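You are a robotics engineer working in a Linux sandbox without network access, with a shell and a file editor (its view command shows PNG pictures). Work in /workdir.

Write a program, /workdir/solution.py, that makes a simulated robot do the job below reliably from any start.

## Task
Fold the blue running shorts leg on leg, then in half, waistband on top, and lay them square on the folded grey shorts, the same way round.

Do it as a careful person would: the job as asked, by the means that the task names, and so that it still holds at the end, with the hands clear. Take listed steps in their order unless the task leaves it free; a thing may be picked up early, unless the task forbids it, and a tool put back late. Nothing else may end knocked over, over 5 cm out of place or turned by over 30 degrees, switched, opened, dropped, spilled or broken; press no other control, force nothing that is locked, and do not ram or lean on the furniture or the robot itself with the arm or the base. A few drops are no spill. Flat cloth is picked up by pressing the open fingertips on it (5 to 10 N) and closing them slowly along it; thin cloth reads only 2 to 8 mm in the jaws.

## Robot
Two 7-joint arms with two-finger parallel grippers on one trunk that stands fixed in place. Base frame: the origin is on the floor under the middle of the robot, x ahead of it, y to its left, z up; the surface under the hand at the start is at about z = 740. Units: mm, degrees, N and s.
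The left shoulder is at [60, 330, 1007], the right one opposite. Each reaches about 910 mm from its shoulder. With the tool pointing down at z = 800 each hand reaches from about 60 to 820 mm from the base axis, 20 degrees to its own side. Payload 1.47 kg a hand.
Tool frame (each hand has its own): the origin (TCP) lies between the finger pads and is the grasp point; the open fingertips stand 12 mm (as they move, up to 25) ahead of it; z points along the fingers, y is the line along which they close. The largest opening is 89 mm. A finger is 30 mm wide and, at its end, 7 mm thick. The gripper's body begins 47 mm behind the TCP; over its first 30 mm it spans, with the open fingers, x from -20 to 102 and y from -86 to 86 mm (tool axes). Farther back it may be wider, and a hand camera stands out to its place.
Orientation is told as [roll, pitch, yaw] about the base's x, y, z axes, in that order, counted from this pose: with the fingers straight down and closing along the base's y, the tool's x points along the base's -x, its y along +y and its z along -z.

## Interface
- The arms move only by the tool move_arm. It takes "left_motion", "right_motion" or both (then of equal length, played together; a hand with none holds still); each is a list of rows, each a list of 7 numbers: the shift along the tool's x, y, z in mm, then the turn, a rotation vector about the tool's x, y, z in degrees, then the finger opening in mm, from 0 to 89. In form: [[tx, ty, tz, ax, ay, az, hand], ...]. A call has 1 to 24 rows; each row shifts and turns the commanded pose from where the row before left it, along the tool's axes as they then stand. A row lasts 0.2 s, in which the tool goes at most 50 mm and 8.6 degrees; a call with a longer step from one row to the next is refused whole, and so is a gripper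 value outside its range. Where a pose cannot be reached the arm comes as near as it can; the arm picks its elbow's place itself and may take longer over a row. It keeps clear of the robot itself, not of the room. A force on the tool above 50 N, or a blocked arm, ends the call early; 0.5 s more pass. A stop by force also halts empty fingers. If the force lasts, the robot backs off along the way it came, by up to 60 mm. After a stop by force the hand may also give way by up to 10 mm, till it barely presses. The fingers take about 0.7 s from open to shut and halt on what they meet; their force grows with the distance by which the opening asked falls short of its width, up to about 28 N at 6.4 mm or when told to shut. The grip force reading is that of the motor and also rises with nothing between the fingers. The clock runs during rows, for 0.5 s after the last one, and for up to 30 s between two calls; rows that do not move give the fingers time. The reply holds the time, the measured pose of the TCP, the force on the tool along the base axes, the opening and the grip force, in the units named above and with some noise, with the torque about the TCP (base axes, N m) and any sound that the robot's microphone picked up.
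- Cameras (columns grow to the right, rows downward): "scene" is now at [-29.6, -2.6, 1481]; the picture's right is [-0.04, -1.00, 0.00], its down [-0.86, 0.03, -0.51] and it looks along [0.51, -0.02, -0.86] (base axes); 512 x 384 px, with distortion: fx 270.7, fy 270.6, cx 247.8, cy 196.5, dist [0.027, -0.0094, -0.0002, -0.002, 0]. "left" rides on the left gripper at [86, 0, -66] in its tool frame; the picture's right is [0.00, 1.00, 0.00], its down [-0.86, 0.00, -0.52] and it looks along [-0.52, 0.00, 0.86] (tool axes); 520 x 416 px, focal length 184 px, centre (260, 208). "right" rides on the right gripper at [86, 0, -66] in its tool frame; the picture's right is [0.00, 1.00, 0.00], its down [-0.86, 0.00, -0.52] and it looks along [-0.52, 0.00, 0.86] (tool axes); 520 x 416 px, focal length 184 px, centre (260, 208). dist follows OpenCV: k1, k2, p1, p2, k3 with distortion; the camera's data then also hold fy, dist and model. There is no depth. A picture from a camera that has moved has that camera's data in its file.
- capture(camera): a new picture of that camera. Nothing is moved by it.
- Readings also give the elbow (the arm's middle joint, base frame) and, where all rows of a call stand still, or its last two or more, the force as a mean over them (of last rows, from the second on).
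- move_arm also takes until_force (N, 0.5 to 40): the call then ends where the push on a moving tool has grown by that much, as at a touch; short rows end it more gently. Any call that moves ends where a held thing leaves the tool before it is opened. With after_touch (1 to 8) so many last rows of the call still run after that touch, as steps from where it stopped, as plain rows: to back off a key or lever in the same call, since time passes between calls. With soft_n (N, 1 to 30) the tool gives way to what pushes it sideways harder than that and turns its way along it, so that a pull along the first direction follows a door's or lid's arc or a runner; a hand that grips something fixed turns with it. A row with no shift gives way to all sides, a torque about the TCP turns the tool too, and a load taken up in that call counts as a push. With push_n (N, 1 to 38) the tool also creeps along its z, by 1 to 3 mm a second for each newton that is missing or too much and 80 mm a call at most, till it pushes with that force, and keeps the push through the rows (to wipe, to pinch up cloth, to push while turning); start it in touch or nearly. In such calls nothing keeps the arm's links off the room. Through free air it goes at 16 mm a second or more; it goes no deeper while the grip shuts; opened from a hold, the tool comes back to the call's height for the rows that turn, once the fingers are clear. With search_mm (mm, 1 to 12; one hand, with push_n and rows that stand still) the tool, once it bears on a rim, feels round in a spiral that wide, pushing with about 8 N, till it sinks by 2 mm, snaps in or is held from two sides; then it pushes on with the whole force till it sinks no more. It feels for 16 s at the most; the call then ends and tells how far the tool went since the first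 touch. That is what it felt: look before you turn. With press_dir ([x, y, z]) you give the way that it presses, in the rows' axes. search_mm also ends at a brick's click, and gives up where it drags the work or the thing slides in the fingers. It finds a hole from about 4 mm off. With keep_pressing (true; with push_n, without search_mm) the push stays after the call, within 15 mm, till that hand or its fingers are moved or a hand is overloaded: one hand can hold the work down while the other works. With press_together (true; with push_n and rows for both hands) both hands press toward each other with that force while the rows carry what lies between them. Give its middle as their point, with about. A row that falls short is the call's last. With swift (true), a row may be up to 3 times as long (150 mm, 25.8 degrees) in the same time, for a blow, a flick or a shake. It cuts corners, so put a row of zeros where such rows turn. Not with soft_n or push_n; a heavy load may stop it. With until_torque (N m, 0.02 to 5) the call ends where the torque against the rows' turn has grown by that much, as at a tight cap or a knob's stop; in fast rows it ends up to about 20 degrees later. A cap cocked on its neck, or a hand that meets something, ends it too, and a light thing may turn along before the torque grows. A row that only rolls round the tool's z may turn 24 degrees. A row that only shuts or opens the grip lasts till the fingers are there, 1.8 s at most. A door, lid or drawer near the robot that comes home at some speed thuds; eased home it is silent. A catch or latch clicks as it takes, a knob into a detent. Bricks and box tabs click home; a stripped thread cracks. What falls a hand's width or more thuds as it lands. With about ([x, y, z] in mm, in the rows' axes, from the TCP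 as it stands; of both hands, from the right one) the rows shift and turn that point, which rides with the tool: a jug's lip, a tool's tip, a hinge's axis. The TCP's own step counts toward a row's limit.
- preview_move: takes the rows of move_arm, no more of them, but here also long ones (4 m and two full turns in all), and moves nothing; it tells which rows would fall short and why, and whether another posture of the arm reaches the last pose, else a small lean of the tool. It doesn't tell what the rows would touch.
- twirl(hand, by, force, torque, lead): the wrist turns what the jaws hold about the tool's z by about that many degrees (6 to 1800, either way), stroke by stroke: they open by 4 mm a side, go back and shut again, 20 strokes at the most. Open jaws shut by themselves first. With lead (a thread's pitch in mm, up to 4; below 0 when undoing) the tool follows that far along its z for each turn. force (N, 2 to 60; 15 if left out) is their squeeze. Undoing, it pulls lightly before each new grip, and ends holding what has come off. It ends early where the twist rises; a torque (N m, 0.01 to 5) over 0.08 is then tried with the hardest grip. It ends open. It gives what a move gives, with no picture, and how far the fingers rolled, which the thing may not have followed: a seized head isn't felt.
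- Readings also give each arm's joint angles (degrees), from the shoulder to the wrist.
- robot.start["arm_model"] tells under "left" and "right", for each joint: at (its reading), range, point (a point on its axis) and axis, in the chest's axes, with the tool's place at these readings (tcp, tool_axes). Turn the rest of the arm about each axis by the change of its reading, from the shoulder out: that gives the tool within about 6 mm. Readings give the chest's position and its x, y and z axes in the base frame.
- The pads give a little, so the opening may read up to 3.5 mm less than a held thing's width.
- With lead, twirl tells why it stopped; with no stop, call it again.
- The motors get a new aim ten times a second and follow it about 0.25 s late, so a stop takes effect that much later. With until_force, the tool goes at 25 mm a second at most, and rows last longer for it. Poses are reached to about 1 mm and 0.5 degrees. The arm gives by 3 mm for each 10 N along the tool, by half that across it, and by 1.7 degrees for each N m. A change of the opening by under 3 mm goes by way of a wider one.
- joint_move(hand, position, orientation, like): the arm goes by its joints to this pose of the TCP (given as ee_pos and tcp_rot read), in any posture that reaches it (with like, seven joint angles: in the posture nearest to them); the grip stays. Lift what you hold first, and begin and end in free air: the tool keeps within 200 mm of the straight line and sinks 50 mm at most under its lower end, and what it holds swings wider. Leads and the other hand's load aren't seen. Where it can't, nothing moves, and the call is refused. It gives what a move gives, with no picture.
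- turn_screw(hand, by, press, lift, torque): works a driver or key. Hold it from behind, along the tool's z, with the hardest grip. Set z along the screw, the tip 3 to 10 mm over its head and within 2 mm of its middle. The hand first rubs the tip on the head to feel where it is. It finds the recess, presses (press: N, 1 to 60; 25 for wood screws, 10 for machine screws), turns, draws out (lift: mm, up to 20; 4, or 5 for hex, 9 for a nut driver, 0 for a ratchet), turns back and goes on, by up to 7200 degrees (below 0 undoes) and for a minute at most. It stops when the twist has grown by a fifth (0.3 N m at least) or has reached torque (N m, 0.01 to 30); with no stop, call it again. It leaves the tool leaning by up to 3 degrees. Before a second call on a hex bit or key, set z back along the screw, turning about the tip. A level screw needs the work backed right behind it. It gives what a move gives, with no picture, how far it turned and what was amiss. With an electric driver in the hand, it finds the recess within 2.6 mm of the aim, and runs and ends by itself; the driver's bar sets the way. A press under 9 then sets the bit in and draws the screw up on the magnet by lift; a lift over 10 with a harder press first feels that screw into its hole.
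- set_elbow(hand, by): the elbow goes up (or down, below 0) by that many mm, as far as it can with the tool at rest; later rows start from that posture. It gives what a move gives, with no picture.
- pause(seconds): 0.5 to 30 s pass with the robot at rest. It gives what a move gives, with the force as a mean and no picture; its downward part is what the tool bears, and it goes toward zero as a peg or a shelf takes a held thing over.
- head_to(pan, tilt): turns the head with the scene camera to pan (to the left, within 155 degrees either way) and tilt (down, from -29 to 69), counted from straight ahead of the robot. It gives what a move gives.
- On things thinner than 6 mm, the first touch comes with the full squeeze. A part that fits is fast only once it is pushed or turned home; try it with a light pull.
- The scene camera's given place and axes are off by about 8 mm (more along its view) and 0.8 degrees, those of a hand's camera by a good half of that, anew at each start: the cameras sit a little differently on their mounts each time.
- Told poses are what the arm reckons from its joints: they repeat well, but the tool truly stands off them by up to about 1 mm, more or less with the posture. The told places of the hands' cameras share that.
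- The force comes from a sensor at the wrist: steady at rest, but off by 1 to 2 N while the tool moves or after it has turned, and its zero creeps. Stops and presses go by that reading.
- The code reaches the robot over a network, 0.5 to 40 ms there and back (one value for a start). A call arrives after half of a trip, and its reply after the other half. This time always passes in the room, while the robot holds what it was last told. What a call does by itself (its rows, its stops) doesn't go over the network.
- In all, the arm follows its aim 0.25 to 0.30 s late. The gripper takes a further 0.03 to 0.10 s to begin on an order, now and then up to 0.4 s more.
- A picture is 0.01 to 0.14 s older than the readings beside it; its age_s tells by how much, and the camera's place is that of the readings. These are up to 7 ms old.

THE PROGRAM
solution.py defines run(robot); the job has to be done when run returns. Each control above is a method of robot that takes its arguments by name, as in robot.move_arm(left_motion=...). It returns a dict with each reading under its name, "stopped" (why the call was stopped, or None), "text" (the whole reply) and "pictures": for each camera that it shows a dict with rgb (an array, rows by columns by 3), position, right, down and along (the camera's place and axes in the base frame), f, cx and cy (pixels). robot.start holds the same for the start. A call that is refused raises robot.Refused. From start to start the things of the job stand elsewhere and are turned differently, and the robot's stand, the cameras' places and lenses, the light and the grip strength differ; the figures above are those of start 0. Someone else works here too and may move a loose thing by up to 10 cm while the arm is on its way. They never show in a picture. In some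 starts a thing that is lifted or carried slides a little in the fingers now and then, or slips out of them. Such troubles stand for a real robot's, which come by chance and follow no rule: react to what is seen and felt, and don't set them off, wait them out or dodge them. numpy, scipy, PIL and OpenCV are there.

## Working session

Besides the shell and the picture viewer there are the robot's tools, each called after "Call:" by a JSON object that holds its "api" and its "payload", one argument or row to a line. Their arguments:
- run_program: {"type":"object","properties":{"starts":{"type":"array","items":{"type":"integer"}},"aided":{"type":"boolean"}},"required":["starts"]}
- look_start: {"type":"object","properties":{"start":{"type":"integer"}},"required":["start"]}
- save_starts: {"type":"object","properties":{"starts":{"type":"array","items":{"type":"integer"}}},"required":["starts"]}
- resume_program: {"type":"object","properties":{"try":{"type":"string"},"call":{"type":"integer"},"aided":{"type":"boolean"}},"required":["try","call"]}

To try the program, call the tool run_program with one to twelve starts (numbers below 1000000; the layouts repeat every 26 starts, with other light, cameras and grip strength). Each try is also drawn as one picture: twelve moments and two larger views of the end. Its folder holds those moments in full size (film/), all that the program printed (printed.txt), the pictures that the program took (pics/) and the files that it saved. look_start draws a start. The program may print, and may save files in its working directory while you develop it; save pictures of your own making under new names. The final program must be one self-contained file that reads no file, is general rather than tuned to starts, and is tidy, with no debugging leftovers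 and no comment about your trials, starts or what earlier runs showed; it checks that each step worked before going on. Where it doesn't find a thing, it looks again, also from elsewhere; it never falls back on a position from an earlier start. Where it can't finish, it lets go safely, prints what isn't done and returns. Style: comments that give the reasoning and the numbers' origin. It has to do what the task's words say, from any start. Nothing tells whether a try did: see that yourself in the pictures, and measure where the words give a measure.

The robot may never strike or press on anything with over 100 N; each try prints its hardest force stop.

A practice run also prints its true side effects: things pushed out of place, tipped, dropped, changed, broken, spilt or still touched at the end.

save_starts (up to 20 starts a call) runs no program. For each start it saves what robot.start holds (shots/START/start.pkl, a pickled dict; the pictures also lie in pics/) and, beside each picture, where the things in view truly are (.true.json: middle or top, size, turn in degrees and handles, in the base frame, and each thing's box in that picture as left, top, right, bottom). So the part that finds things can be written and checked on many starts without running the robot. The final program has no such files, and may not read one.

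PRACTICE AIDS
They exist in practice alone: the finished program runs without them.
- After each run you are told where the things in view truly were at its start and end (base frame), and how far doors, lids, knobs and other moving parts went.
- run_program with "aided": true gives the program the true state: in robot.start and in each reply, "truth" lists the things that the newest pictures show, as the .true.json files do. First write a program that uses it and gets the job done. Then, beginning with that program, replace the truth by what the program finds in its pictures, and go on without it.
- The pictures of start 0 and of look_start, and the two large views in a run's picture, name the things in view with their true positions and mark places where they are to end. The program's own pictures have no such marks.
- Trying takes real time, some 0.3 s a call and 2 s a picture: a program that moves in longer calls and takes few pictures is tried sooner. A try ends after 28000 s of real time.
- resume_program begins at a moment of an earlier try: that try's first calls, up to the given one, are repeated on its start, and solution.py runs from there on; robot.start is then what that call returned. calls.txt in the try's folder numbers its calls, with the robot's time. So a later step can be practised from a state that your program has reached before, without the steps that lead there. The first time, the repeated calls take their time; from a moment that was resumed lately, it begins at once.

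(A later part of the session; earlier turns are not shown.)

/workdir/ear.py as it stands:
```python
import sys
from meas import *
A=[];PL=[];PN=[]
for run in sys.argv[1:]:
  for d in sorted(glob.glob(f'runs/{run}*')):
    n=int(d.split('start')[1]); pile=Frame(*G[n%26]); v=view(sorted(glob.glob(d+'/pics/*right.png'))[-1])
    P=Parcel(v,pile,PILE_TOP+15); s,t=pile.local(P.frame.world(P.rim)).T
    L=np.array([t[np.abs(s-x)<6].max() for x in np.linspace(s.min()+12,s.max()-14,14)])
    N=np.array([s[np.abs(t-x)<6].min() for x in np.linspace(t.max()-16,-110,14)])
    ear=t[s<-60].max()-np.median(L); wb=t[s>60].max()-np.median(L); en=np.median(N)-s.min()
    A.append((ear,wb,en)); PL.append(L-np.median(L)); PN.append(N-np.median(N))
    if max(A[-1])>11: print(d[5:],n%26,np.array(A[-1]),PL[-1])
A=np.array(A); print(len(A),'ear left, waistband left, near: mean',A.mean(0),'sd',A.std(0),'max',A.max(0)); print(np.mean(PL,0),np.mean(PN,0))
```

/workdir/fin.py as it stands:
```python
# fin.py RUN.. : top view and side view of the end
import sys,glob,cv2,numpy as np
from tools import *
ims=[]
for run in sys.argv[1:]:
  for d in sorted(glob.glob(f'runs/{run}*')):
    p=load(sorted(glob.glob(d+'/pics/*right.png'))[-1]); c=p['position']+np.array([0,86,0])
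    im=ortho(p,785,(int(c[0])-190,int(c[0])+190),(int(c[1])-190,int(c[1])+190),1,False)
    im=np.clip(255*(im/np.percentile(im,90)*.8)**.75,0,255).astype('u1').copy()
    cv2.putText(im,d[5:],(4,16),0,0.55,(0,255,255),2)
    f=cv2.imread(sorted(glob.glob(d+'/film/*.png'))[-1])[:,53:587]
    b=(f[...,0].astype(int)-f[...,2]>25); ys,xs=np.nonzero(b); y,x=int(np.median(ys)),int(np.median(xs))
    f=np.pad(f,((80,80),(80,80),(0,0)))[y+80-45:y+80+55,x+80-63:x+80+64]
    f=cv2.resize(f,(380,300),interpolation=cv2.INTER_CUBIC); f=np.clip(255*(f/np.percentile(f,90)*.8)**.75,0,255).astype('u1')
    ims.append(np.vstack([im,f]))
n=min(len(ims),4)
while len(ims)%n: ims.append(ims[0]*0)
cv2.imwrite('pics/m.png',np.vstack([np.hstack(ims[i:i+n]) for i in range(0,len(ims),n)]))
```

```bash
cd /workdir && sed -n 330,700p solution.py
```

```text
        picture = self.robot.capture(camera=camera)["pictures"][camera]
        place = np.array(picture["position"], float)
        axes = np.array([picture[name] for name in ("right", "down", "along")], float)
        opening = None
        if camera in HANDS:
            opening = self.hands.opening(camera)
            if opening > 87 and self.mount.get(camera, (0, 0, 0))[2] < 0.85:
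                fit = self.fit_mount(picture, place, axes, self.hands.pose(camera))
                if fit[2] > self.mount.get(camera, (0, 0, 0.55))[2]:
                    self.mount[camera] = fit
            shift, roll, _ = self.mount.get(camera, (np.zeros(3), 0.0, 0))
            place, axes = place + shift @ axes, turn(roll * UP) @ axes
        if camera not in self.blue_from:
            # Whatever the colour cast, the cloth reads about 0.6 above the table and 0.4
            # above white and grey things, so the limit is put 0.28 under the cloth's value.
            values = View(picture, place, axes, 0, None).blueness
            if (values > 0.22).sum() > 2000:
                self.blue_from[camera] = np.median(values[values > 0.22]) - 0.28
        return View(picture, place, axes, self.blue_from.get(camera, 0.2), opening)

    @staticmethod
    def fit_mount(picture, place, axes, pose):
        """Shift and roll of a hand camera, from where it sees its own wide-open fingertips.

        The tips' outline follows from their given size: 30 mm wide, 7 mm thick, 89 mm
        apart and 12 mm ahead of the TCP. They are darker than all that lies behind them.
        """
        points, normals = [], []
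        for side in (-1, 1):
            corners = np.array([(15, 51.5, -2), (15, 51.5, 12), (15, 44.5, 12), (-15, 44.5, 12),
                                (-15, 44.5, -16)]) * [1, side, 1]
            corners = (corners @ pose[1].T + pose[0] - place) @ axes.T
            for a, b, count in zip(corners, corners[1:], (6, 6, 14, 14)):
                way = b[:2] / b[2] - a[:2] / a[2]
                points.extend(a + np.linspace(0.15, 0.85, count)[:, None] * (b - a))
                normals.extend([side * np.array([-way[1], way[0]]) / np.linalg.norm(way)] * count)
        points, normals = np.array(points), np.array(normals)
        light = np.log(cv2.GaussianBlur(picture["rgb"].max(2).astype(np.float32), (0, 0), 0.8) + 10)

        def contrast(shift, roll, gap):
            local = (points - shift[..., None, :]) @ turn(roll * UP).T
            uv = local[..., :2] / local[..., 2:] * picture["f"] + [picture["cx"], picture["cy"]]
            outer, inner = (ndimage.map_coordinates(light, [p[..., 1], p[..., 0]], order=1)
                            for p in (uv + gap * normals, uv - gap * normals))
            return np.tanh(2 * (outer - inner)).mean(-1)

        # The task puts the error at about 4 mm; three times that is searched.
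        shifts = np.stack(np.meshgrid(*[np.arange(-12, 12.1, 2)] * 3), -1).reshape(-1, 3)
        first = np.append(shifts[contrast(shifts, 0, 2.5).argmax()], 0)
        fit = optimize.minimize(
            lambda x: -contrast(x[:3], x[3], 1.2), first, method="Nelder-Mead",
            options={"initial_simplex": first + np.vstack([np.zeros(4), np.diag([1, 1, 1, 0.5])]),
                     "xatol": 0.03})
        return fit.x[:3], fit.x[3], -fit.fun


WORKSPACE = Frame((550, -150), 0)   # middle of what the two hands can reach on the table


def farthest(points, direction):
    return points[(points @ direction).argmax()]


class OpenShorts:
    """The shorts lying open: their frame and their four corners."""

    def __init__(self, hem, waist):
        self.hem, self.waist = hem, waist   # each: left corner, right corner
        self.frame = Frame((hem.mean(0) + waist.mean(0)) / 2, bearing(waist.mean(0) - hem.mean(0)))
        self.length = np.linalg.norm(waist.mean(0) - hem.mean(0))
        self.hem_half = np.linalg.norm(hem[0] - hem[1]) / 2
        self.waist_half = np.linalg.norm(waist[0] - waist[1]) / 2


def find_open(view):
    """The shorts if they lie open and in full view, else None."""
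    chart = Map(view, WORKSPACE, TABLE + 5, 800)
    mask = chart.cloth()
    if mask is None:
        return None
    rim, _ = chart.outline(mask)
    rim = WORKSPACE.world(rim)
    # The deepest dent in the outline is the gap between the legs; it points at the waist.
    hull = np.sort(cv2.convexHull(np.float32(rim), returnPoints=False)[:, 0])
    dents = []
    for i, j in zip(hull, np.append(hull[1:], hull[0] + len(rim))):
        part = rim[np.arange(i, j + 1) % len(rim)]
        edge = Frame(part[0], bearing(part[-1] - part[0]))
        depth = edge.local(part)[:, 1]
        deepest = depth[np.abs(depth).argmax()]
        dents.append((abs(deepest), edge.angle + 90 * np.sign(deepest)))
    depth, angle = max(dents)
    if depth < 100:
        return None
    frame = Frame(rim.mean(0), angle)
    local = frame.local(rim)
    shorts = OpenShorts(*(frame.world([farthest(local, (s, 1)), farthest(local, (s, -1))]) for s in (-1, 1.4)))
    # Open shorts are their own mirror image; a turned-over or hidden part spoils that.
    mask = Map(view, shorts.frame, TABLE + 5, 420).cloth()
    symmetry = (mask & mask[:, ::-1]).sum() / (mask | mask[:, ::-1]).sum()
    return shorts if symmetry > 0.9 else None


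def find_corner(view, near, angle, direction, z, within=60):
    """The cloth's corner that points in a direction (s, t), close to a place; else None."""
    chart = Map(view, Frame(near, angle), z, within + 30, 1.0)
    mask = chart.cloth()
    if mask is None:
        return None
    rim, real = chart.outline(mask)
    best = (rim @ direction).argmax()
    if not real[best] or np.linalg.norm(rim[best]) > within:
        return None
    return chart.frame.world(rim[best])


# Outline (s, t) of folded shorts about the middle of their bounding box, measured on the
# grey pair from above: centre fold, cross fold, side of the legs, hems, hip and waistband.
FOLDED = np.array([(136, 151), (-131, 155), (-140, -121), (-104, -142), (48, -154), (60, -63),
                   (92, -44), (134, -42)], float)
# The dark lines on top of them: the waistband's seam and the side edge of the waist part.
SEAMS = np.array([[(94, 145), (94, -35)], [(50, -61), (-20, -90)], [(-20, -90), (-100, -114)]], float)
PILE_TOP = TABLE + 27   # two folded pairs
PATTERN = 180           # half the side of a square that holds the pile


def steps(view, frame, reach, cell):
    """Steps from dark to light at the height of the pile's top, as (s, t) vectors.

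    Their length levels off at 1, so that faint edges count nearly as much as strong
    ones (the cloth on the table gives about 0.5); soft shadows hardly count.
    """
    chart = Map(view, frame, PILE_TOP - 2, reach, cell)
    slope = 3 * np.dstack(np.gradient(cv2.GaussianBlur(chart.light, (0, 0), 1.2)))
    usable = ndimage.binary_erosion(chart.seen & ~chart.blue, iterations=2)
    return np.float32(slope * (usable / (np.linalg.norm(slope, axis=2) + 0.25))[..., None])


def draw_steps(edges, cell):
    """A pattern of steps from edges (from, to) that have the light side on their right."""
    pattern = np.zeros((int(2 * PATTERN / cell) + 1,) * 2 + (2,), np.float32)
    for a, b in edges:
        points = np.linspace(a, b, int(np.linalg.norm(b - a)))
        np.add.at(pattern, tuple(np.int32(np.round((points + PATTERN) / cell)).T),
                  np.array([b[1] - a[1], a[0] - b[0]]) / np.linalg.norm(b - a))
    return pattern / np.linalg.norm(pattern, axis=2).sum()


def match(view, frame, pattern, shift, angles):
    """The score and the frame of a pattern's best fit, within a shift and turns from a frame."""
    cell, fits = 2 * PATTERN / (len(pattern) - 1), []
    for angle in angles:
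        turned = frame.moved(0, 0, angle)
        scores = cv2.matchTemplate(steps(view, turned, PATTERN + shift, cell), pattern, cv2.TM_CCORR)
        place = np.array(np.unravel_index(scores.argmax(), scores.shape)) * cell - shift
        fits.append((scores.max(), turned.moved(*place)))
    return max(fits, key=lambda fit: fit[0])


def find_pile(view, near=None):
    """The frame of the grey shorts, by their outline; None if they are not in view.

    Given a frame near them, the view is one from above and the result is exact. Cast
    shadows widen the open edges, so that fit rests on the two folds and the seams.
    """
    outline = list(zip(FOLDED, np.roll(FOLDED, -1, 0)))
    search = (near, draw_steps(outline, 5), 150, range(-40, 41, 4)) if near else (
        WORKSPACE, draw_steps(outline, 5), 620, range(-180, 180, 4))
    score, frame = match(view, *search)
    if score < 0.25:
        return None
    if near:
        banks = []   # of a dark line: a step to either side, 3 mm from its middle
        for a, b in SEAMS:
            aside = 3 * np.array([b[1] - a[1], a[0] - b[0]]) / np.linalg.norm(b - a)
            banks += [(a + aside, b + aside), (b - aside, a - aside)]
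        score, frame = match(view, frame, draw_steps(outline[:2] + banks, 1.5), 30, np.arange(-8, 8.1, 0.5))
    return frame if score > 0.15 else None


def follow_pile(before, frame, view):
    """Where a later picture of the same camera shows what lay in a frame before."""
    pattern = steps(before, frame, PATTERN, 3)
    # Only the pile and 20 mm round it count, as all else stands still or is the robot.
    inside = cv2.fillPoly(np.zeros(pattern.shape[:2], np.uint8), [np.int32((FOLDED[:, ::-1] + PATTERN) / 3)], 1)
    pattern *= ndimage.binary_dilation(inside, iterations=7)[..., None]
    pattern /= np.sum(pattern ** 2)
    stayed = match(view, frame, pattern, 3, [0])[0]
    score, moved = match(view, frame, pattern, 135, range(-30, 31, 1))
    return moved if score > max(0.4, 1.5 * stayed) else frame


def fit_line(along, across):
    """Slope and offset of a straight edge; bulges on up to a third of it don't count."""
    keep = np.ones(len(along), bool)
    for _ in range(4):
        slope, offset = np.polyfit(along[keep], across[keep], 1)
        miss = np.abs(across - slope * along - offset)
        keep = miss <= np.percentile(miss, 67)
    return slope, offset


class Parcel:
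    """Shorts that are folded once or twice. The frame lies in the corner of the
    waistband's edge and the centre fold, so the cloth is at s < 0 and t < 0."""

    def __init__(self, view, guess, z):
        self.found, self.middle = False, None
        chart = Map(view, guess, z, 460)
        mask = chart.cloth()
        if mask is None:
            return
        rim, real = chart.outline(mask)
        self.middle = guess.world(rim.mean(0))
        if real.mean() < 0.97:
            return
        rim, frame = guess.world(rim), guess
        for _ in range(2):
            s, t = frame.local(rim).T
            # The centre fold is straight from the waistband down to the crotch.
            side = (s < s.max() - 25) & (s > s.max() - 235) & (t > (t.max() + np.median(t)) / 2)
            if side.sum() < 40:
                return
            slope, offset = fit_line(s[side], t[side])
            frame = frame.moved(0, offset, np.degrees(np.arctan(slope)))
        s, t = frame.local(rim).T
        top = (t < -20) & (t > -160) & (s > s.max() - 60)
        if top.sum() < 30:
            return
        self.frame = frame.moved(np.median(s[top]), 0)
        self.rim = self.frame.local(rim)
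        self.length, self.width = np.ptp(self.rim, axis=0)
        self.found = True

    def across(self, s):
        """Left and right edge (t) at a place along the shorts."""
        cut = self.rim[np.abs(self.rim[:, 0] - s) < 12, 1]
        return cut.max(), cut.min()


# ----------------------------------------------------------------------- job

CLOTH = TABLE + 2   # top of one layer

# Leg on leg. Offsets are (s, t) in the shorts' frame, from a corner to the fingertips.
# With the jaws 40 mm open one finger lands beside the cloth and rolls its edge in, so
# the grip ends up right at the corner and still has 15 mm of cloth in it.
EDGE_OPENING = 40
HEM_IN, WAIST_IN = (12, -13), (-21, -10)
# Turned over, the grips go to the same spots on the lower leg (a little apart, to keep
# the side taut), but short by the 22 mm of gathered cloth that lie beyond the fingers.
HEM_OUT, WAIST_OUT, GATHERED = (5, 14), (-23, 8), 22
# Where the centre line may lie (x, y, bearing): farther right or ahead the left hand
# can't reach the right waist corner, nearer the hems would hang over the table's edge.
CENTRE_LOW, CENTRE_HIGH = (500, 135, -2), (515, 400, 6)

# In half. The waist part makes the parcel's length: the grey pair's, less 8 mm for
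# the roll of the fold.
WAIST_PART = np.ptp(FOLDED[:, 0]) - 8
# The lower layer only follows the upper one by friction and makes the lower ridge,
# so the jaws gather nearly all they can.
FOLD_OPENING = 84
# The fingers are 30 mm wide: the left ones just fit inside the centre fold, the right
# ones keep 20 mm more from the two loose edges.
LEFT_IN, RIGHT_IN = 18, 35
# The left hand points across the body, which adds 200 mm to its reach toward the pile.
LEFT_LEAN = 52
HANG = 236   # of the waistband below the fingertips
# Way of the fingertips over the pile: (s from its near edge, height). The waistband lands
# just beyond the far edge and is drawn taut by the slope of the way. The 36 mm of cloth
# in the jaws fall over to the near edge.
LAY_WAY = [(290, HANG + 48), (290, HANG), (242, 190), (190, 145), (132, 100), (79, 55), (36, 16)]
LAY_TILT = 30   # the hands point forward, so that the fold falls over toward the robot


class Again(Unfinished):
    """A step did not work, but may after a new look."""


def both(*pairs):
    """Paths for both hands from pairs of (left pose, right pose)."""
    return {"left": [pair[0] for pair in pairs], "right": [pair[1] for pair in pairs]}


def shifted(pair, shift):
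    return [(place + shift, axes) for place, axes in pair]


def fold_grips(frame, span, z, tilt=0.0):
    """Both hands on the cross fold, span apart, the left one at the frame's origin."""
    axes = turn(frame.angle * UP) @ turn([0, -tilt, 0])
    return (grip_pose(frame.at(0, 0, z), axes @ tool(90, LEFT_LEAN, -90), -1),
            grip_pose(frame.at(0, -span, z), axes @ tool(90)))


class Flap:
    """The way of both grips while they turn the left leg over; a pair of poses for each stage.

    They swing about the centre line and keep their distance, so the side stays taut.
    Twist is the angle by which the right hand is turned on its corner.
    """

    def __init__(self, shorts, hem_tip, waist_tip, twist):
        self.shorts, self.twist = shorts, twist
        self.hem_jaws = Frame((0, 0), -twist)   # turned over, the twist is mirrored
        self.hem_out = HEM_OUT + self.hem_jaws.world((0, GATHERED))
        self.waist_out = np.add(WAIST_OUT, (0, GATHERED))
        self.r_hem, self.r_waist = shorts.hem_half - self.hem_out[1], shorts.waist_half - self.waist_out[1]
        flare = self.r_hem - self.r_waist
        self.half = np.sqrt(np.sum((waist_tip - hem_tip) ** 2) - flare ** 2) / 2
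        angle = bearing(waist_tip - hem_tip) + bearing((2 * self.half, flare))
        now = Frame((waist_tip + hem_tip) / 2, angle).moved(0, -(self.r_hem + self.r_waist) / 2)
        # The shorts are first drawn at least 40 mm to the left, which makes room beside the pile.
        x, y, angle = np.clip([*(now.origin + (0, 40)), angle], CENTRE_LOW, CENTRE_HIGH)
        self.line = Frame((x, y), angle)
        self.start = shifted(self.at(8), self.line.way(0, self.line.local(now.origin)[1]))

    def at(self, degrees):
        line, angle = self.line, self.line.angle
        # A little inside the circle, or the lower leg would be lifted and dragged.
        rise, out = 0.88 * np.sin(np.radians(degrees)), 0.98 * np.cos(np.radians(degrees))
        # On the way the right hand straightens up and the left one, reaching across, leans ahead.
        share = np.clip((degrees - 20) / 150, 0, 1)
        return (grip_pose(line.at(self.half, self.r_waist * out, CLOTH + 8 + self.r_waist * rise),
                          tool(angle + 180, 30 * share, angle)),
                grip_pose(line.at(-self.half, self.r_hem * out, CLOTH + 8 + self.r_hem * rise),
                          tool(angle + 180 + self.twist * (1 - 2 * share), 35 * (1 - share), angle + 90), -1))

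    def landing(self, hem, waist):
        """The last stretch, bent onto the lower leg's corners as they were seen."""
        shorts, aims = self.shorts, self.at(180)
        lower = bearing(waist - hem) - bearing((shorts.length, shorts.hem_half - shorts.waist_half))
        ends = (grip_pose(Frame(waist, lower).at(*self.waist_out, CLOTH + 20), aims[0][1]),
                grip_pose(Frame(hem, lower).at(*self.hem_out, CLOTH + 14), aims[1][1], -1))
        misses = [(end[0] - aim[0]) * [1, 1, 0] for end, aim in zip(ends, aims)]
        return [[(place + share * miss, axes) for (place, axes), miss in zip(self.at(degrees), misses)]
                for degrees, share in ((135, 0.6), (155, 1), (168, 1))] + [ends]

    def leaving(self, ends):
        """Outward along the jaws' line, which brushes the rolled-in edge flat, then up.
        48 mm take both half-open fingers past the edge."""
        outward = self.line.way(0, -48), self.line.way(*self.hem_jaws.world((0, -48)))
        return [[(place + out + rise * UP, axes) for (place, axes), out in zip(ends, outward)] for rise in (4, 70)]


class Job:
    def __init__(self, robot):
        self.robot = robot
        self.hands = Hands(robot)
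        self.eyes = Eyes(robot, self.hands)

    # ---------------------------------------------------------------- looking

    def stand_back(self):
        """Open hands high up and to the sides, out of the scene camera's view of the work."""
        self.hands.swing("left", (np.array([480.0, 480, 1000]), tool(180)))
        self.hands.swing("right", (np.array([450.0, -500, 1070]), tool(90)))
        self.hands.fingers(89, HANDS, 2)

    def scene_views(self):
        """The scene as the head stands, then ahead, to the right and to the left."""
        yield self.eyes.look("scene")
        for pan in (0, -30, 30):
            self.robot.head_to(pan=pan, tilt=56)
            yield self.eyes.look("scene")

    def look_down(self, place):
        """From 370 mm up the right hand sees a whole parcel, clear of its fingers."""
        self.hands.swing("right", self.hands.arms["right"].pulled_in(np.append(place[:2], TABLE + 370), tool(90)))
        return self.eyes.look("right")
```

```bash
cd /workdir && sed -n 700,1030p solution.py
```

```text
    def find_shorts(self):
        for view in self.scene_views():
            shorts = find_open(view)
            if shorts:
                return shorts
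        raise Unfinished("the blue shorts don't lie open and flat in view")

    def measure(self, guess, z):
        """The folded shorts seen from above; the hand follows them if they are elsewhere."""
        place = guess.origin
        for _ in range(3):
            parcel = Parcel(self.look_down(place), Frame(place, guess.angle), z)
            if parcel.found:
                return parcel
            if parcel.middle is None:
                self.stand_back()
                parcel = Parcel(self.eyes.look("scene"), WORKSPACE, z)
            if parcel.middle is None:
                break
            place = parcel.middle
        raise Unfinished("the blue shorts can't be made out")

    def locate_pile(self):
        """The grey shorts' frame as the hand sees it, and the scene's view with their frame in it."""
        self.stand_back()
        for view in self.scene_views():
            rough = find_pile(view)
            if rough:
                exact = find_pile(self.look_down(rough.origin), rough)
                if exact:
                    return exact, (view, rough)
                self.stand_back()
        raise Unfinished("the grey shorts are not in view")

    # ----------------------------------------------------------------- moving

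    def carry(self, step, **paths):
        """Move with the cloth; tells whether every hand still holds it at the end."""
        hands = self.hands
        holding = [hand for hand in paths if hands.holds(hand)]
        for _ in range(3):
            lead = next(iter(paths))
            track = np.array([hands.pose(lead)[0]] + [place for place, _ in paths[lead]])
            arrived = hands.move(step, **paths)
            if arrived or not all(map(hands.holds, holding)):
                return all(map(hands.holds, paths))
            # Cloth that settles in the jaws can end a call: go on from the leg reached.
            gaps = np.linalg.norm(track - hands.pose(lead)[0], axis=1)
            leg = (gaps[:-1] + gaps[1:] - np.linalg.norm(np.diff(track, axis=0), axis=1)).argmin()
            paths = {hand: path[leg:] for hand, path in paths.items()}
        raise Unfinished("an arm is held up")

    def let_go(self):
        """Set down whatever is held, no lower than the pile is high, and stand back."""
        hands = self.hands
        holding = [hand for hand in HANDS if hands.holds(hand)]
        if holding:
            drop = min(hands.pose(hand)[0][2] for hand in holding) - (PILE_TOP + 50)
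            if drop > 0:
                hands.move(25, **{hand: shifted([hands.pose(hand)], -drop * UP) for hand in holding})
        hands.fingers(EDGE_OPENING, HANDS, 2)
        self.stand_back()

    # ------------------------------------------------------------- leg on leg

    def pick_corner(self, hand, near, angle, direction, hover, grip):
        """Look at a corner from close by and pinch it; grip gives the pose for its place."""
        hands = self.hands
        for height in (860, 920, 860):
            view_pose = Frame(near, angle).at(*hover, height), tool(angle + 180)
            hands.swing(hand, hands.arms[hand].pulled_in(*view_pose))
            hands.fingers(EDGE_OPENING, [hand], 2)
            corner = find_corner(self.eyes.look(hand), near, angle, direction, TABLE + 7, 90)
            if corner is not None:
                near = corner
                pose = grip(Frame(corner, angle))
                hands.touch(hand, pose)
                # Thin cloth reads 2 mm or more; less means that only its very edge is caught.
                if hands.gather(hand) >= 2:
                    return pose
                hands.fingers(EDGE_OPENING, [hand], 2)
        raise Again(f"the {hand} hand got no hold of its corner")

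    def pick_side(self, shorts):
        """Pinch the left leg's hem corner with the right hand, its waist corner with the left."""
        angle = shorts.frame.angle

        def hem_grip(corner):
            # The right hand reaches across. Where that is too far it leans, about the line
            # of its jaws so that both fingers still touch. It also turns, at most till the
            # jaws point at the corner, or its wrist would lean into the left shoulder.
            for lean in range(36):
                ahead = angle - 3 + min(2.5 * lean, 48)
                pose = grip_pose(corner.at(*HEM_IN, CLOTH), tool(ahead + 180, lean, ahead), -1)
                if self.hands.arms["right"].slack(pose) > 8:
                    break
            return pose

        place, axes = self.pick_corner("right", shorts.hem[0], angle, (-1, 1), (-20, -80), hem_grip)
        twist = (bearing(axes[:, 0]) - angle + 180) % 360 - 180
        hem_tip = place + axes @ [-15, 0, 25]
        # Leaning to the left, the right hand takes its arm out of the left one's way.
        leaning = grip_pose(hem_tip + 26 * UP, tool(angle + 180 + twist, 35, angle + 90), -1)
        if not self.carry(30, right=[leaning]):
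            raise Again("the hem slipped out of the fingers")
        place, axes = self.pick_corner(
            "left", shorts.waist[0], angle, (1, 1), (-34, -12),
            lambda corner: grip_pose(corner.at(*WAIST_IN, CLOTH), tool(angle + 180)))
        return Flap(shorts, hem_tip, place + axes @ [0, 0, 25], twist)

    def turn_back(self, flap):
        """Take what is still held back the way it came, so that the shorts lie open again."""
        stages = [flap.at(degrees) for degrees in (113, 90, 67, 45, 8)]
        gaps = [np.linalg.norm(right[0] - self.hands.pose("right")[0]) for _, right in stages]
        self.hands.move(30, **both(*stages[np.argmin(gaps):]))

    def lower_corners(self, flap):
        """Past the top of the swing each hand's camera looks down on the corner it is bound for."""
        shorts, line = flap.shorts, flap.line
        bound = line.world([(-shorts.length / 2, -shorts.hem_half), (shorts.length / 2, -shorts.waist_half)])
        for onward in (124, 135, None):
            hem = find_corner(self.eyes.look("right"), bound[0], line.angle, (-1, -1), TABLE + 4, 80)
            waist = find_corner(self.eyes.look("left"), bound[1], line.angle, (1, -1), TABLE + 6, 80)
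            if hem is not None and waist is not None:
                return hem, waist
            if onward:
                self.carry(25, **both(flap.at(onward)))
        self.turn_back(flap)
        raise Again("the corners of the lower leg were not in view")

    def fold_legs(self, shorts):
        """Turn the left leg over onto the right one; gives a frame amid the result."""
        hands, flap = self.hands, self.pick_side(shorts)
        if not (self.carry(25, **both(flap.start, flap.at(14)))
                and self.carry(30, **both(*map(flap.at, (45, 67, 90, 113))))):
            self.turn_back(flap)
            raise Again("a corner slipped out of the fingers")
        hem, waist = self.lower_corners(flap)
        way = flap.landing(hem, waist)
        if not self.carry(25, **both(*way)):
            # From here a corner falls on the lower leg, so the other one is still set down.
            print("A corner slipped out before it was set down, so the upper leg may not lie smooth.")
            hands.move(25, **both(way[-1]))
        hands.fingers(26, HANDS, 2)
        hands.move(20, **both(*flap.leaving(way[-1])))
        return Frame(hem, flap.line.angle).moved(shorts.length / 2, shorts.hem_half / 2)

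    def check_legs(self, place):
        """The shorts measured anew; leg on leg they are as wide as the grey pair."""
        parcel = self.measure(place, TABLE + 10)
        waist = np.subtract(*parcel.across(-20))
        # The task allows 25 mm in size.
        if (abs(parcel.width - np.ptp(FOLDED[:, 1])) > 25 or abs(waist - (FOLDED[0, 1] - FOLDED[-1, 1])) > 25
                or parcel.length < 1.5 * WAIST_PART):
            raise Again("the legs don't lie neatly on each other")
        return parcel

    # ------------------------------------------------- in half, onto the pile

    def fold_in_half(self, parcel):
        """Lift the shorts by the line of the cross fold, so that the legs hang in behind
        the waist part; gives the distance between the grips."""
        hands = self.hands
        span = -parcel.across(-WAIST_PART)[1] - LEFT_IN - RIGHT_IN
        line = parcel.frame.moved(-WAIST_PART, -LEFT_IN)
        for hand, pose in reversed(list(zip(HANDS, fold_grips(line, span, CLOTH + 100)))):
            hands.swing(hand, pose)
        hands.fingers(FOLD_OPENING, HANDS, 2)
        left, right = fold_grips(line, span, CLOTH)
        # The right hand holds the cloth down meanwhile, or the left one would draw it from under it.
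        hands.touch("right", right)
        hands.press("right", FOLD_OPENING, 3, keep_pressing=True)
        hands.touch("left", left)
        # Two layers read 8 mm in the jaws, one under 5. At the centre fold the lower layer
        # hangs from the upper one, but the right hand must have both.
        if hands.gather("left") < 2 or hands.gather("right") < 5:
            raise Again("the fingers got no hold of the cross fold")
        if not self.carry(20, **both(fold_grips(line, span, CLOTH + 80))):
            raise Again("the cross fold slipped out of the fingers")
        # High enough for the hanging cloth to pass 50 mm over the pile.
        if not self.carry(30, **both(fold_grips(line, span, CLOTH + 330))):
            raise Unfinished("the cross fold slipped out of the fingers")
        return span

    def eased(self, pose, pile):
        """A pose of the left hand, with no more tilt than keeps its wrist off the right shoulder."""
        tips = pose[0] + pose[1] @ [0, 0, 25]
        options = [grip_pose(tips, turn(pile.way(0, back)) @ pose[1]) for back in range(LAY_TILT + 1)]
        return next((option for option in options if not self.hands.arms["left"].crowded(option)), options[-1])

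    def plan_laying(self, pile, span):
        """Pairs of poses along LAY_WAY.

        The left hand can't reach over the far edge of a far pile. Then the cloth is rolled out
        along a slanting line: it is stiff in its plane, so with the left hand lower, nearer and
        farther left than the right one the laid part still comes to lie square.
        """
        arm = self.hands.arms["left"]
        # Released, the fold spreads about 3 mm to the left of where it is held.
        corner = pile.moved(FOLDED[:, 0].min(), FOLDED[:, 1].max() - 3 - LEFT_IN)

        def grips(s, height, slant, aside=0):
            share = np.interp(height, (LAY_WAY[-1][1], HANG), (0, 1))
            # The slant is a turn about the foot of the hanging left edge, which the stiff
            # fold holds up to 45 mm ahead of the fingers. Less tilt keeps the left hand
            # pointing below its arm's line, where the wrist needn't flip.
            foot = corner.at(s + 45 * share, aside, PILE_TOP + 5 + max(0, height - HANG))
            rot = turn(slant * share * UP) @ turn(corner.way(-slant * share, 0))
            pair = fold_grips(corner.moved(s, aside), span, PILE_TOP + 5 + height, LAY_TILT - slant * share / 2)
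            return [(foot + rot @ (place - foot), rot @ axes) for place, axes in pair]

        def in_reach(pair):
            return arm.slack(pair[0]) > 3

        # Past 32 degrees nearly all the weight would hang from the right hand. What is
        # still missing then, the hands keep to the left.
        slant = next((a for a in range(32) if all(in_reach(grips(*point, a)) for point in LAY_WAY[:4])), 32)
        path = [next(filter(in_reach, (grips(*point, slant, aside) for aside in range(0, 150, 3))), None)
                for point in LAY_WAY]
        if None in path:
            raise Unfinished("the grey shorts are out of reach")
        return [(self.eased(left, pile), right) for left, right in path]

    def lay(self, pile, sighting, span):
        """Lay the hanging shorts on the pile; gives the pile's frame as last seen."""
        hands = self.hands
        before, seen = sighting
        for _ in range(3):
            path = self.plan_laying(pile, span)
            if not self.carry(30, **both(path[0])):
                raise Unfinished("the cross fold slipped out of the fingers")
            # The pile may have been moved meanwhile. The scene camera's own error
            # drops out between two of its pictures.
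            view = self.eyes.look("scene")
            now = follow_pile(before, seen, view)
            if now is seen:
                break
            pile = pile.moved(*seen.local(now.origin), now.angle - seen.angle)
            before, seen = view, now
        # From here on the cloth bears on the pile, so even after a slip it is best laid on.
        if not (self.carry(25, **both(*path[1:5])) and self.carry(20, **both(*path[5:]))):
            hands.move(20, **both(path[-1]))

        def leaving(ahead, rise):
            # The right hand straightens up meanwhile, or its wrist would back into its shoulder.
            left, (place, axes) = shifted(path[-1], pile.way(ahead, 0, rise))
            upright = turn(pile.way(0, LAY_TILT * rise / 110))
            return self.eased(left, pile), grip_pose(place + axes @ [0, 0, 25], upright @ axes)

        # The fingers draw off along their own line, so that they don't lift the fold; once
        # clear of it they go up and ahead, where the arms have more room.
        hands.fingers(36, HANDS, 2)
        hands.move(25, **both(leaving(-26, 42), leaving(20, 110)))
        # The left arm lies across the body; it comes home in a straight line.
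        hands.move(left=[(np.array([450.0, 100, 950]), hands.pose("left")[1])])
        return pile

    def stroke(self, pile, start, way):
        """Smooth the parcel with the right fingertips, at 4 N: half of what a pinch takes."""
        hands, axes = self.hands, tool(pile.angle + 180)
        hands.swing("right", (pile.at(*start, PILE_TOP + 70), axes))
        hands.fingers(50, ["right"], 2)
        hands.play(hands.rows({"right": [(pile.at(*start, PILE_TOP + 5), axes)]}, 10), until_force=2)
        touch = hands.pose("right")
        hands.play(hands.rows({"right": [touch, touch, *shifted([touch], pile.way(*way))]}, 5), push_n=4)
        hands.move(right=shifted([hands.pose("right")], 50 * UP))
        hands.fingers(89, ["right"], 2)

    def check_pile(self, pile):
        """Compare the parcel with the grey pair; a waistband that lies short is stroked out."""
        for last in (False, False, True):
            parcel = self.measure(pile, PILE_TOP + 15)
            rim = pile.local(parcel.frame.world(parcel.rim))
            off = np.r_[rim.min(0) - FOLDED.min(0), rim.max(0) - FOLDED.max(0)]
            corner = farthest(rim, (1, 1))
            # The waistband's corner is rounded, so in its place it reads 4 mm short.
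            short = FOLDED[0] - 4 - corner
            # A stroke may take all layers along; even then no edge is to stick out by over 10 mm.
            way = np.clip(short, np.minimum(0, -10 - off[:2]), np.maximum(0, 10 - off[2:]))
            if last or not 16 < np.linalg.norm(short) < 50 or np.linalg.norm(way) < 6:
                break
            self.stroke(pile, corner - (40, 45), way)
        if np.abs(off).max() > 25:
            raise Unfinished(f"the shorts lie {np.abs(off).max():.0f} mm off the edges of the grey pair")

    # -------------------------------------------------------------- the whole

    def attempt(self, step):
        """Run a step up to three times, letting go in between."""
        for _ in range(2):
            try:
                return step()
            except Again as why:
                print(f"Once more, as {why}.")
                self.let_go()
        return step()

    def run(self):
        self.stand_back()
        for hand in HANDS:
            self.eyes.look(hand)   # with the fingers wide open, to find the camera's mounting
        place = None

        def legs():
            nonlocal place
            place = self.fold_legs(self.find_shorts())
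            self.stand_back()
            self.check_legs(place)

        def half():
            return *self.locate_pile(), self.fold_in_half(self.check_legs(place))

        self.attempt(legs)
        pile = self.lay(*self.attempt(half))
        self.stand_back()
        self.check_pile(pile)


def run(robot):
    job = Job(robot)
    try:
        job.run()
    except (Unfinished, robot.Refused) as why:
        print(f"The shorts are not folded and stacked as asked: {why}.")
        try:
            job.let_go()
        except (Unfinished, robot.Refused) as why:
            print(f"The hands have not stood back: {why}.")
```

Call:
{"api": "run_program", "payload": {
  "starts": [518,519,520,521,522,523,524,525,526,527,528,529]
}}

```text
start 518: the program ran to its end; ended at 136 s after 70 calls; force stops 0; side effects: none; picture: runs/036_start518/film.png
truly, at the start (base frame, mm): blue running shorts middle [503.0, -40.0, 743.0], its own corners (two of the hem, then the upper outer ends) [[254.0, 269.0, 746.0], [276.0, -365.0, 746.0], [751.0, -230.0, 747.0], [737.0, 162.0, 751.0]], the middle of its top edge [745.0, -32.0, 742.0], 100% lying open
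truly, at the end (base frame, mm): blue running shorts middle [468.0, -562.0, 781.0], its own corners (two of the hem, then the upper outer ends) [[512.0, -738.0, 773.0], [544.0, -727.0, 777.0], [615.0, -626.0, 775.0], [612.0, -627.0, 788.0]], the middle of its top edge [627.0, -442.0, 791.0], 32% lying open; folded grey shorts middle [483.0, -581.0, 764.0], turned -94.0 degrees; folded black shorts middle [478.0, -575.0, 748.0], turned -96.0 degrees

start 519: the program ran to its end; ended at 138 s after 70 calls; force stops 0; side effects: none; picture: runs/036_start519/film.png
truly, at the start (base frame, mm): blue running shorts middle [503.0, 10.0, 743.0], its own corners (two of the hem, then the upper outer ends) [[254.0, 319.0, 746.0], [276.0, -315.0, 746.0], [751.0, -180.0, 747.0], [737.0, 212.0, 751.0]], the middle of its top edge [745.0, 18.0, 742.0], 100% lying open
truly, at the end (base frame, mm): blue running shorts middle [436.0, -472.0, 781.0], its own corners (two of the hem, then the upper outer ends) [[503.0, -650.0, 767.0], [509.0, -643.0, 780.0], [586.0, -519.0, 774.0], [583.0, -527.0, 788.0]], the middle of its top edge [579.0, -337.0, 792.0], 30% lying open; folded grey shorts middle [449.0, -485.0, 764.0], turned -89.0 degrees; folded black shorts middle [443.0, -480.0, 748.0], turned -91.0 degrees

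start 520: the program ran to its end; ended at 133 s after 70 calls; force stops 0; side effects: none; picture: runs/036_start520/film.png
truly, at the start (base frame, mm): blue running shorts middle [503.0, 10.0, 743.0], its own corners (two of the hem, then the upper outer ends) [[254.0, 319.0, 746.0], [276.0, -315.0, 746.0], [751.0, -180.0, 747.0], [737.0, 212.0, 751.0]], the middle of its top edge [745.0, 18.0, 742.0], 100% lying open; folded grey shorts middle [441.0, -531.0, 764.0], turned -106.0 degrees; folded black shorts middle [437.0, -524.0, 748.0], turned -108.0 degrees
truly, at the end (base frame, mm): blue running shorts middle [438.0, -509.0, 781.0], its own corners (two of the hem, then the upper outer ends) [[453.0, -697.0, 770.0], [472.0, -693.0, 779.0], [580.0, -592.0, 774.0], [562.0, -598.0, 785.0]], the middle of its top edge [613.0, -418.0, 795.0], 32% lying open; folded grey shorts middle [441.0, -531.0, 764.0], turned -106.0 degrees; folded black shorts middle [437.0, -524.0, 748.0], turned -108.0 degrees

start 521: the program ran to its end; ended at 135 s after 70 calls; force stops 0; side effects: none; picture: runs/036_start521/film.png
truly, at the start (base frame, mm): blue running shorts middle [503.0, 10.0, 743.0], its own corners (two of the hem, then the upper outer ends) [[254.0, 319.0, 746.0], [276.0, -315.0, 746.0], [751.0, -180.0, 747.0], [737.0, 212.0, 751.0]], the middle of its top edge [745.0, 18.0, 742.0], 100% lying open; folded grey shorts middle [497.0, -518.0, 764.0], turned -86.0 degrees; folded black shorts middle [491.0, -513.0, 748.0], turned -88.0 degrees
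truly, at the end (base frame, mm): blue running shorts middle [484.0, -502.0, 781.0], its own corners (two of the hem, then the upper outer ends) [[561.0, -672.0, 771.0], [576.0, -663.0, 782.0], [637.0, -544.0, 774.0], [634.0, -543.0, 792.0]], the middle of its top edge [621.0, -358.0, 792.0], 31% lying open; folded grey shorts middle [497.0, -518.0, 764.0], turned -86.0 degrees; folded black shorts middle [491.0, -513.0, 748.0], turned -88.0 degrees

start 522: the program ran to its end; ended at 131 s after 70 calls; force stops 0; side effects: none; picture: runs/036_start522/film.png
truly, at the start (base frame, mm): blue running shorts middle [503.0, 10.0, 743.0], its own corners (two of the hem, then the upper outer ends) [[254.0, 319.0, 746.0], [276.0, -315.0, 746.0], [751.0, -180.0, 747.0], [737.0, 212.0, 751.0]], the middle of its top edge [745.0, 18.0, 742.0], 100% lying open; folded grey shorts middle [557.0, -519.0, 764.0], turned -102.0 degrees; folded black shorts middle [553.0, -512.0, 748.0], turned -105.0 degrees
truly, at the end (base frame, mm): blue running shorts middle [549.0, -496.0, 781.0], its own corners (two of the hem, then the upper outer ends) [[567.0, -667.0, 775.0], [598.0, -678.0, 776.0], [698.0, -568.0, 774.0], [685.0, -577.0, 788.0]], the middle of its top edge [719.0, -391.0, 793.0], 32% lying open; folded grey shorts middle [557.0, -519.0, 764.0], turned -102.0 degrees; folded black shorts middle [553.0, -512.0, 748.0], turned -105.0 degrees

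start 523: the program ran to its end; ended at 129 s after 70 calls; force stops 0; side effects: none; picture: runs/036_start523/film.png
truly, at the start (base frame, mm): blue running shorts middle [503.0, 10.0, 743.0], its own corners (two of the hem, then the upper outer ends) [[254.0, 319.0, 746.0], [276.0, -315.0, 746.0], [751.0, -180.0, 747.0], [737.0, 212.0, 751.0]], the middle of its top edge [745.0, 18.0, 742.0], 100% lying open; folded grey shorts middle [484.0, -513.0, 764.0], turned -77.0 degrees; folded black shorts middle [477.0, -509.0, 748.0], turned -80.0 degrees
truly, at the end (base frame, mm): blue running shorts middle [474.0, -498.0, 781.0], its own corners (two of the hem, then the upper outer ends) [[579.0, -648.0, 770.0], [595.0, -629.0, 771.0], [630.0, -526.0, 772.0], [626.0, -527.0, 795.0]], the middle of its top edge [591.0, -345.0, 794.0], 31% lying open; folded grey shorts middle [484.0, -513.0, 764.0], turned -77.0 degrees; folded black shorts middle [477.0, -509.0, 748.0], turned -80.0 degrees

start 524: the program ran to its end; ended at 140 s after 70 calls; force stops 0; side effects: none; picture: runs/036_start524/film.png
truly, at the start (base frame, mm): blue running shorts middle [503.0, 10.0, 743.0], its own corners (two of the hem, then the upper outer ends) [[254.0, 319.0, 746.0], [276.0, -315.0, 746.0], [751.0, -180.0, 747.0], [737.0, 213.0, 751.0]], the middle of its top edge [745.0, 18.0, 742.0], 100% lying open
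truly, at the end (base frame, mm): blue running shorts middle [430.0, -503.0, 781.0], its own corners (two of the hem, then the upper outer ends) [[543.0, -657.0, 768.0], [549.0, -645.0, 782.0], [589.0, -503.0, 773.0], [582.0, -520.0, 789.0]], the middle of its top edge [533.0, -340.0, 797.0], 31% lying open; folded grey shorts middle [442.0, -521.0, 764.0], turned -75.0 degrees; folded black shorts middle [435.0, -517.0, 748.0], turned -78.0 degrees

start 525: the program ran to its end; ended at 135 s after 70 calls; force stops 0; side effects: none; picture: runs/036_start525/film.png
truly, at the start (base frame, mm): blue running shorts middle [503.0, -40.0, 743.0], its own corners (two of the hem, then the upper outer ends) [[254.0, 269.0, 746.0], [276.0, -365.0, 746.0], [751.0, -230.0, 747.0], [737.0, 162.0, 751.0]], the middle of its top edge [745.0, -32.0, 742.0], 100% lying open
truly, at the end (base frame, mm): blue running shorts middle [402.0, -554.0, 782.0], its own corners (two of the hem, then the upper outer ends) [[509.0, -687.0, 773.0], [537.0, -685.0, 770.0], [561.0, -564.0, 775.0], [558.0, -566.0, 790.0]], the middle of its top edge [507.0, -386.0, 790.0], 31% lying open; folded grey shorts middle [425.0, -569.0, 764.0], turned -75.0 degrees; folded black shorts middle [418.0, -565.0, 748.0], turned -78.0 degrees

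start 526: the program ran to its end; ended at 134 s after 70 calls; force stops 0; side effects: none; picture: runs/036_start526/film.png
truly, at the start (base frame, mm): blue running shorts middle [503.0, 10.0, 743.0], its own corners (two of the hem, then the upper outer ends) [[254.0, 319.0, 746.0], [276.0, -315.0, 746.0], [751.0, -180.0, 747.0], [737.0, 213.0, 751.0]], the middle of its top edge [745.0, 18.0, 742.0], 100% lying open; folded grey shorts middle [523.0, -526.0, 764.0], turned -91.0 degrees; folded black shorts middle [517.0, -520.0, 748.0], turned -94.0 degrees
truly, at the end (base frame, mm): blue running shorts middle [508.0, -505.0, 782.0], its own corners (two of the hem, then the upper outer ends) [[572.0, -660.0, 773.0], [604.0, -669.0, 771.0], [657.0, -564.0, 777.0], [652.0, -560.0, 792.0]], the middle of its top edge [657.0, -374.0, 787.0], 31% lying open; folded grey shorts middle [523.0, -526.0, 764.0], turned -91.0 degrees; folded black shorts middle [517.0, -520.0, 748.0], turned -94.0 degrees

start 527: the program ran to its end; ended at 140 s after 70 calls; force stops 0; side effects: none; picture: runs/036_start527/film.png
truly, at the start (base frame, mm): blue running shorts middle [503.0, 10.0, 743.0], its own corners (two of the hem, then the upper outer ends) [[254.0, 319.0, 746.0], [276.0, -315.0, 746.0], [751.0, -180.0, 747.0], [737.0, 212.0, 751.0]], the middle of its top edge [745.0, 18.0, 742.0], 100% lying open; folded grey shorts middle [459.0, -537.0, 764.0], turned -106.0 degrees; folded black shorts middle [455.0, -530.0, 748.0], turned -109.0 degrees
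truly, at the end (base frame, mm): blue running shorts middle [459.0, -511.0, 781.0], its own corners (two of the hem, then the upper outer ends) [[463.0, -667.0, 773.0], [517.0, -679.0, 770.0], [590.0, -598.0, 773.0], [581.0, -606.0, 784.0]], the middle of its top edge [632.0, -427.0, 793.0], 31% lying open; folded grey shorts middle [459.0, -537.0, 764.0], turned -106.0 degrees; folded black shorts middle [455.0, -530.0, 748.0], turned -109.0 degrees

start 528: the program ran to its end; ended at 136 s after 70 calls; force stops 0; side effects: none; picture: runs/036_start528/film.png
truly, at the start (base frame, mm): blue running shorts middle [503.0, 110.0, 743.0], its own corners (two of the hem, then the upper outer ends) [[254.0, 419.0, 746.0], [276.0, -215.0, 746.0], [751.0, -80.0, 747.0], [737.0, 312.0, 751.0]], the middle of its top edge [745.0, 118.0, 742.0], 100% lying open; folded grey shorts middle [408.0, -393.0, 764.0], turned -90.0 degrees; folded black shorts middle [402.0, -387.0, 748.0], turned -93.0 degrees
truly, at the end (base frame, mm): blue running shorts middle [394.0, -373.0, 781.0], its own corners (two of the hem, then the upper outer ends) [[462.0, -528.0, 773.0], [479.0, -526.0, 794.0], [547.0, -416.0, 774.0], [536.0, -439.0, 784.0]], the middle of its top edge [543.0, -253.0, 796.0], 31% lying open; folded grey shorts middle [408.0, -393.0, 764.0], turned -90.0 degrees; folded black shorts middle [402.0, -387.0, 748.0], turned -93.0 degrees

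start 529: the program ran to its end; ended at 133 s after 70 calls; force stops 0; side effects: none; picture: runs/036_start529/film.png
truly, at the start (base frame, mm): blue running shorts middle [503.0, 10.0, 743.0], its own corners (two of the hem, then the upper outer ends) [[254.0, 319.0, 746.0], [276.0, -315.0, 746.0], [751.0, -180.0, 747.0], [737.0, 212.0, 751.0]], the middle of its top edge [745.0, 18.0, 742.0], 100% lying open; folded grey shorts middle [533.0, -504.0, 764.0], turned -78.0 degrees; folded black shorts middle [526.0, -500.0, 748.0], turned -81.0 degrees
truly, at the end (base frame, mm): blue running shorts middle [518.0, -488.0, 781.0], its own corners (two of the hem, then the upper outer ends) [[627.0, -645.0, 771.0], [643.0, -619.0, 773.0], [673.0, -507.0, 774.0], [672.0, -515.0, 787.0]], the middle of its top edge [633.0, -330.0, 791.0], 31% lying open; folded grey shorts middle [533.0, -504.0, 764.0], turned -78.0 degrees; folded black shorts middle [526.0, -500.0, 748.0], turned -81.0 degrees
```

```bash
cd /workdir && TRUE=1 python3 meas.py 036; python3 ear.py 036; cat runs/036_start*/printed.txt; python3 fin.py 036
```

```text
036           near right far left|dL  dW |wbL wbR hem|nearL nearR|leftF leftN hip|poly hull area
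art518  24    -2    2   -4    1   -2   -1   -6   -2    8  -11    2    1    1    8   10   10   73 [483.0, -581.0] -4
art519  25     4   -4    0    1   -4    5   -4    2    0    3    4   -3    1   -4    9    9   70 [449.0, -485.0] 1
art520   0     8    4   10    7    2    3    0   12   10    3    8   11    1   10   12   12   73 [441.0, -531.0] -16
art521   1     2   -0    0    1   -2    1    0    2    6   -3    4    1    1    4   11   11   72 [497.0, -518.0] 4
art522   2     2   -2    8    3    6    5   -2   10    8   -5    2    7    3    4   12   12   75 [557, -519] -12
art523   3     8    6   12   -1    4   -7   12    4   22    3    8   -9   -1  -10   22   13   72 [484.0, -513.0] 13
art524   4    12    0   10    3   -2    3    6   12   14   11   12    7    1    2   13   13   72 [442.0, -521.0] 15
art525   5    -4    8   -6    7   -2   -1   -8   -4   14  -13    2    3    7    6   14   12   72 [425.0, -569.0] 15
art526   6    -4   10   -2    3    2   -7   -2   -2   20  -13    6   -1    3    4   20   15   73 [523.0, -526.0] -1
art527   7    10   10    6    5   -4   -5    6    8   34    1   16    7    5    6   33   15   73 [459.0, -537.0] -16
art528   8     0    8    2    1    2   -7    2    0    6   -9    2   -1    1   -8    8    8   73 [408.0, -393.0] 0
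art529   9     4   -0    0    1   -4    1    0    0   20   -5    4   -3    1   -2   20   13   74 [533.0, -504.0] 12
mean           3    3    3    3   -0   -1    0    4   14   -3    6    2    2    2   15   12   73
sd             5    5    6    2    3    4    5    5    9    7    4    5    2    6    7    2    1
036_start519 25 [13.  5.  4.] [13. 11.  1. -1. -3. -3. -3. -3. -3. -1.  1.  1.  3.  5.]
036_start523 3 [14.  2.  4.] [12. 14.  6.  4.  2. -0.  0.  0.  0. -0. -2. -2. -0. -0.]
036_start525 5 [14.  6.  5.] [14. 10.  4.  0. -2. -2. -2. -2. -2. -0.  0.  4.  6.  6.]
12 ear left, waistband left, near: mean [9. 5. 4.] sd [3. 3. 2.] max [14.  9.  7.]
[ 8.  7.  1. -2. -3. -3. -2. -2. -1.  0.  2.  2.  4.  4.] [ 2. -1. -1. -0. -0.  1.  0.  0.  0. -0. -2. -2. -1. -0.]
```

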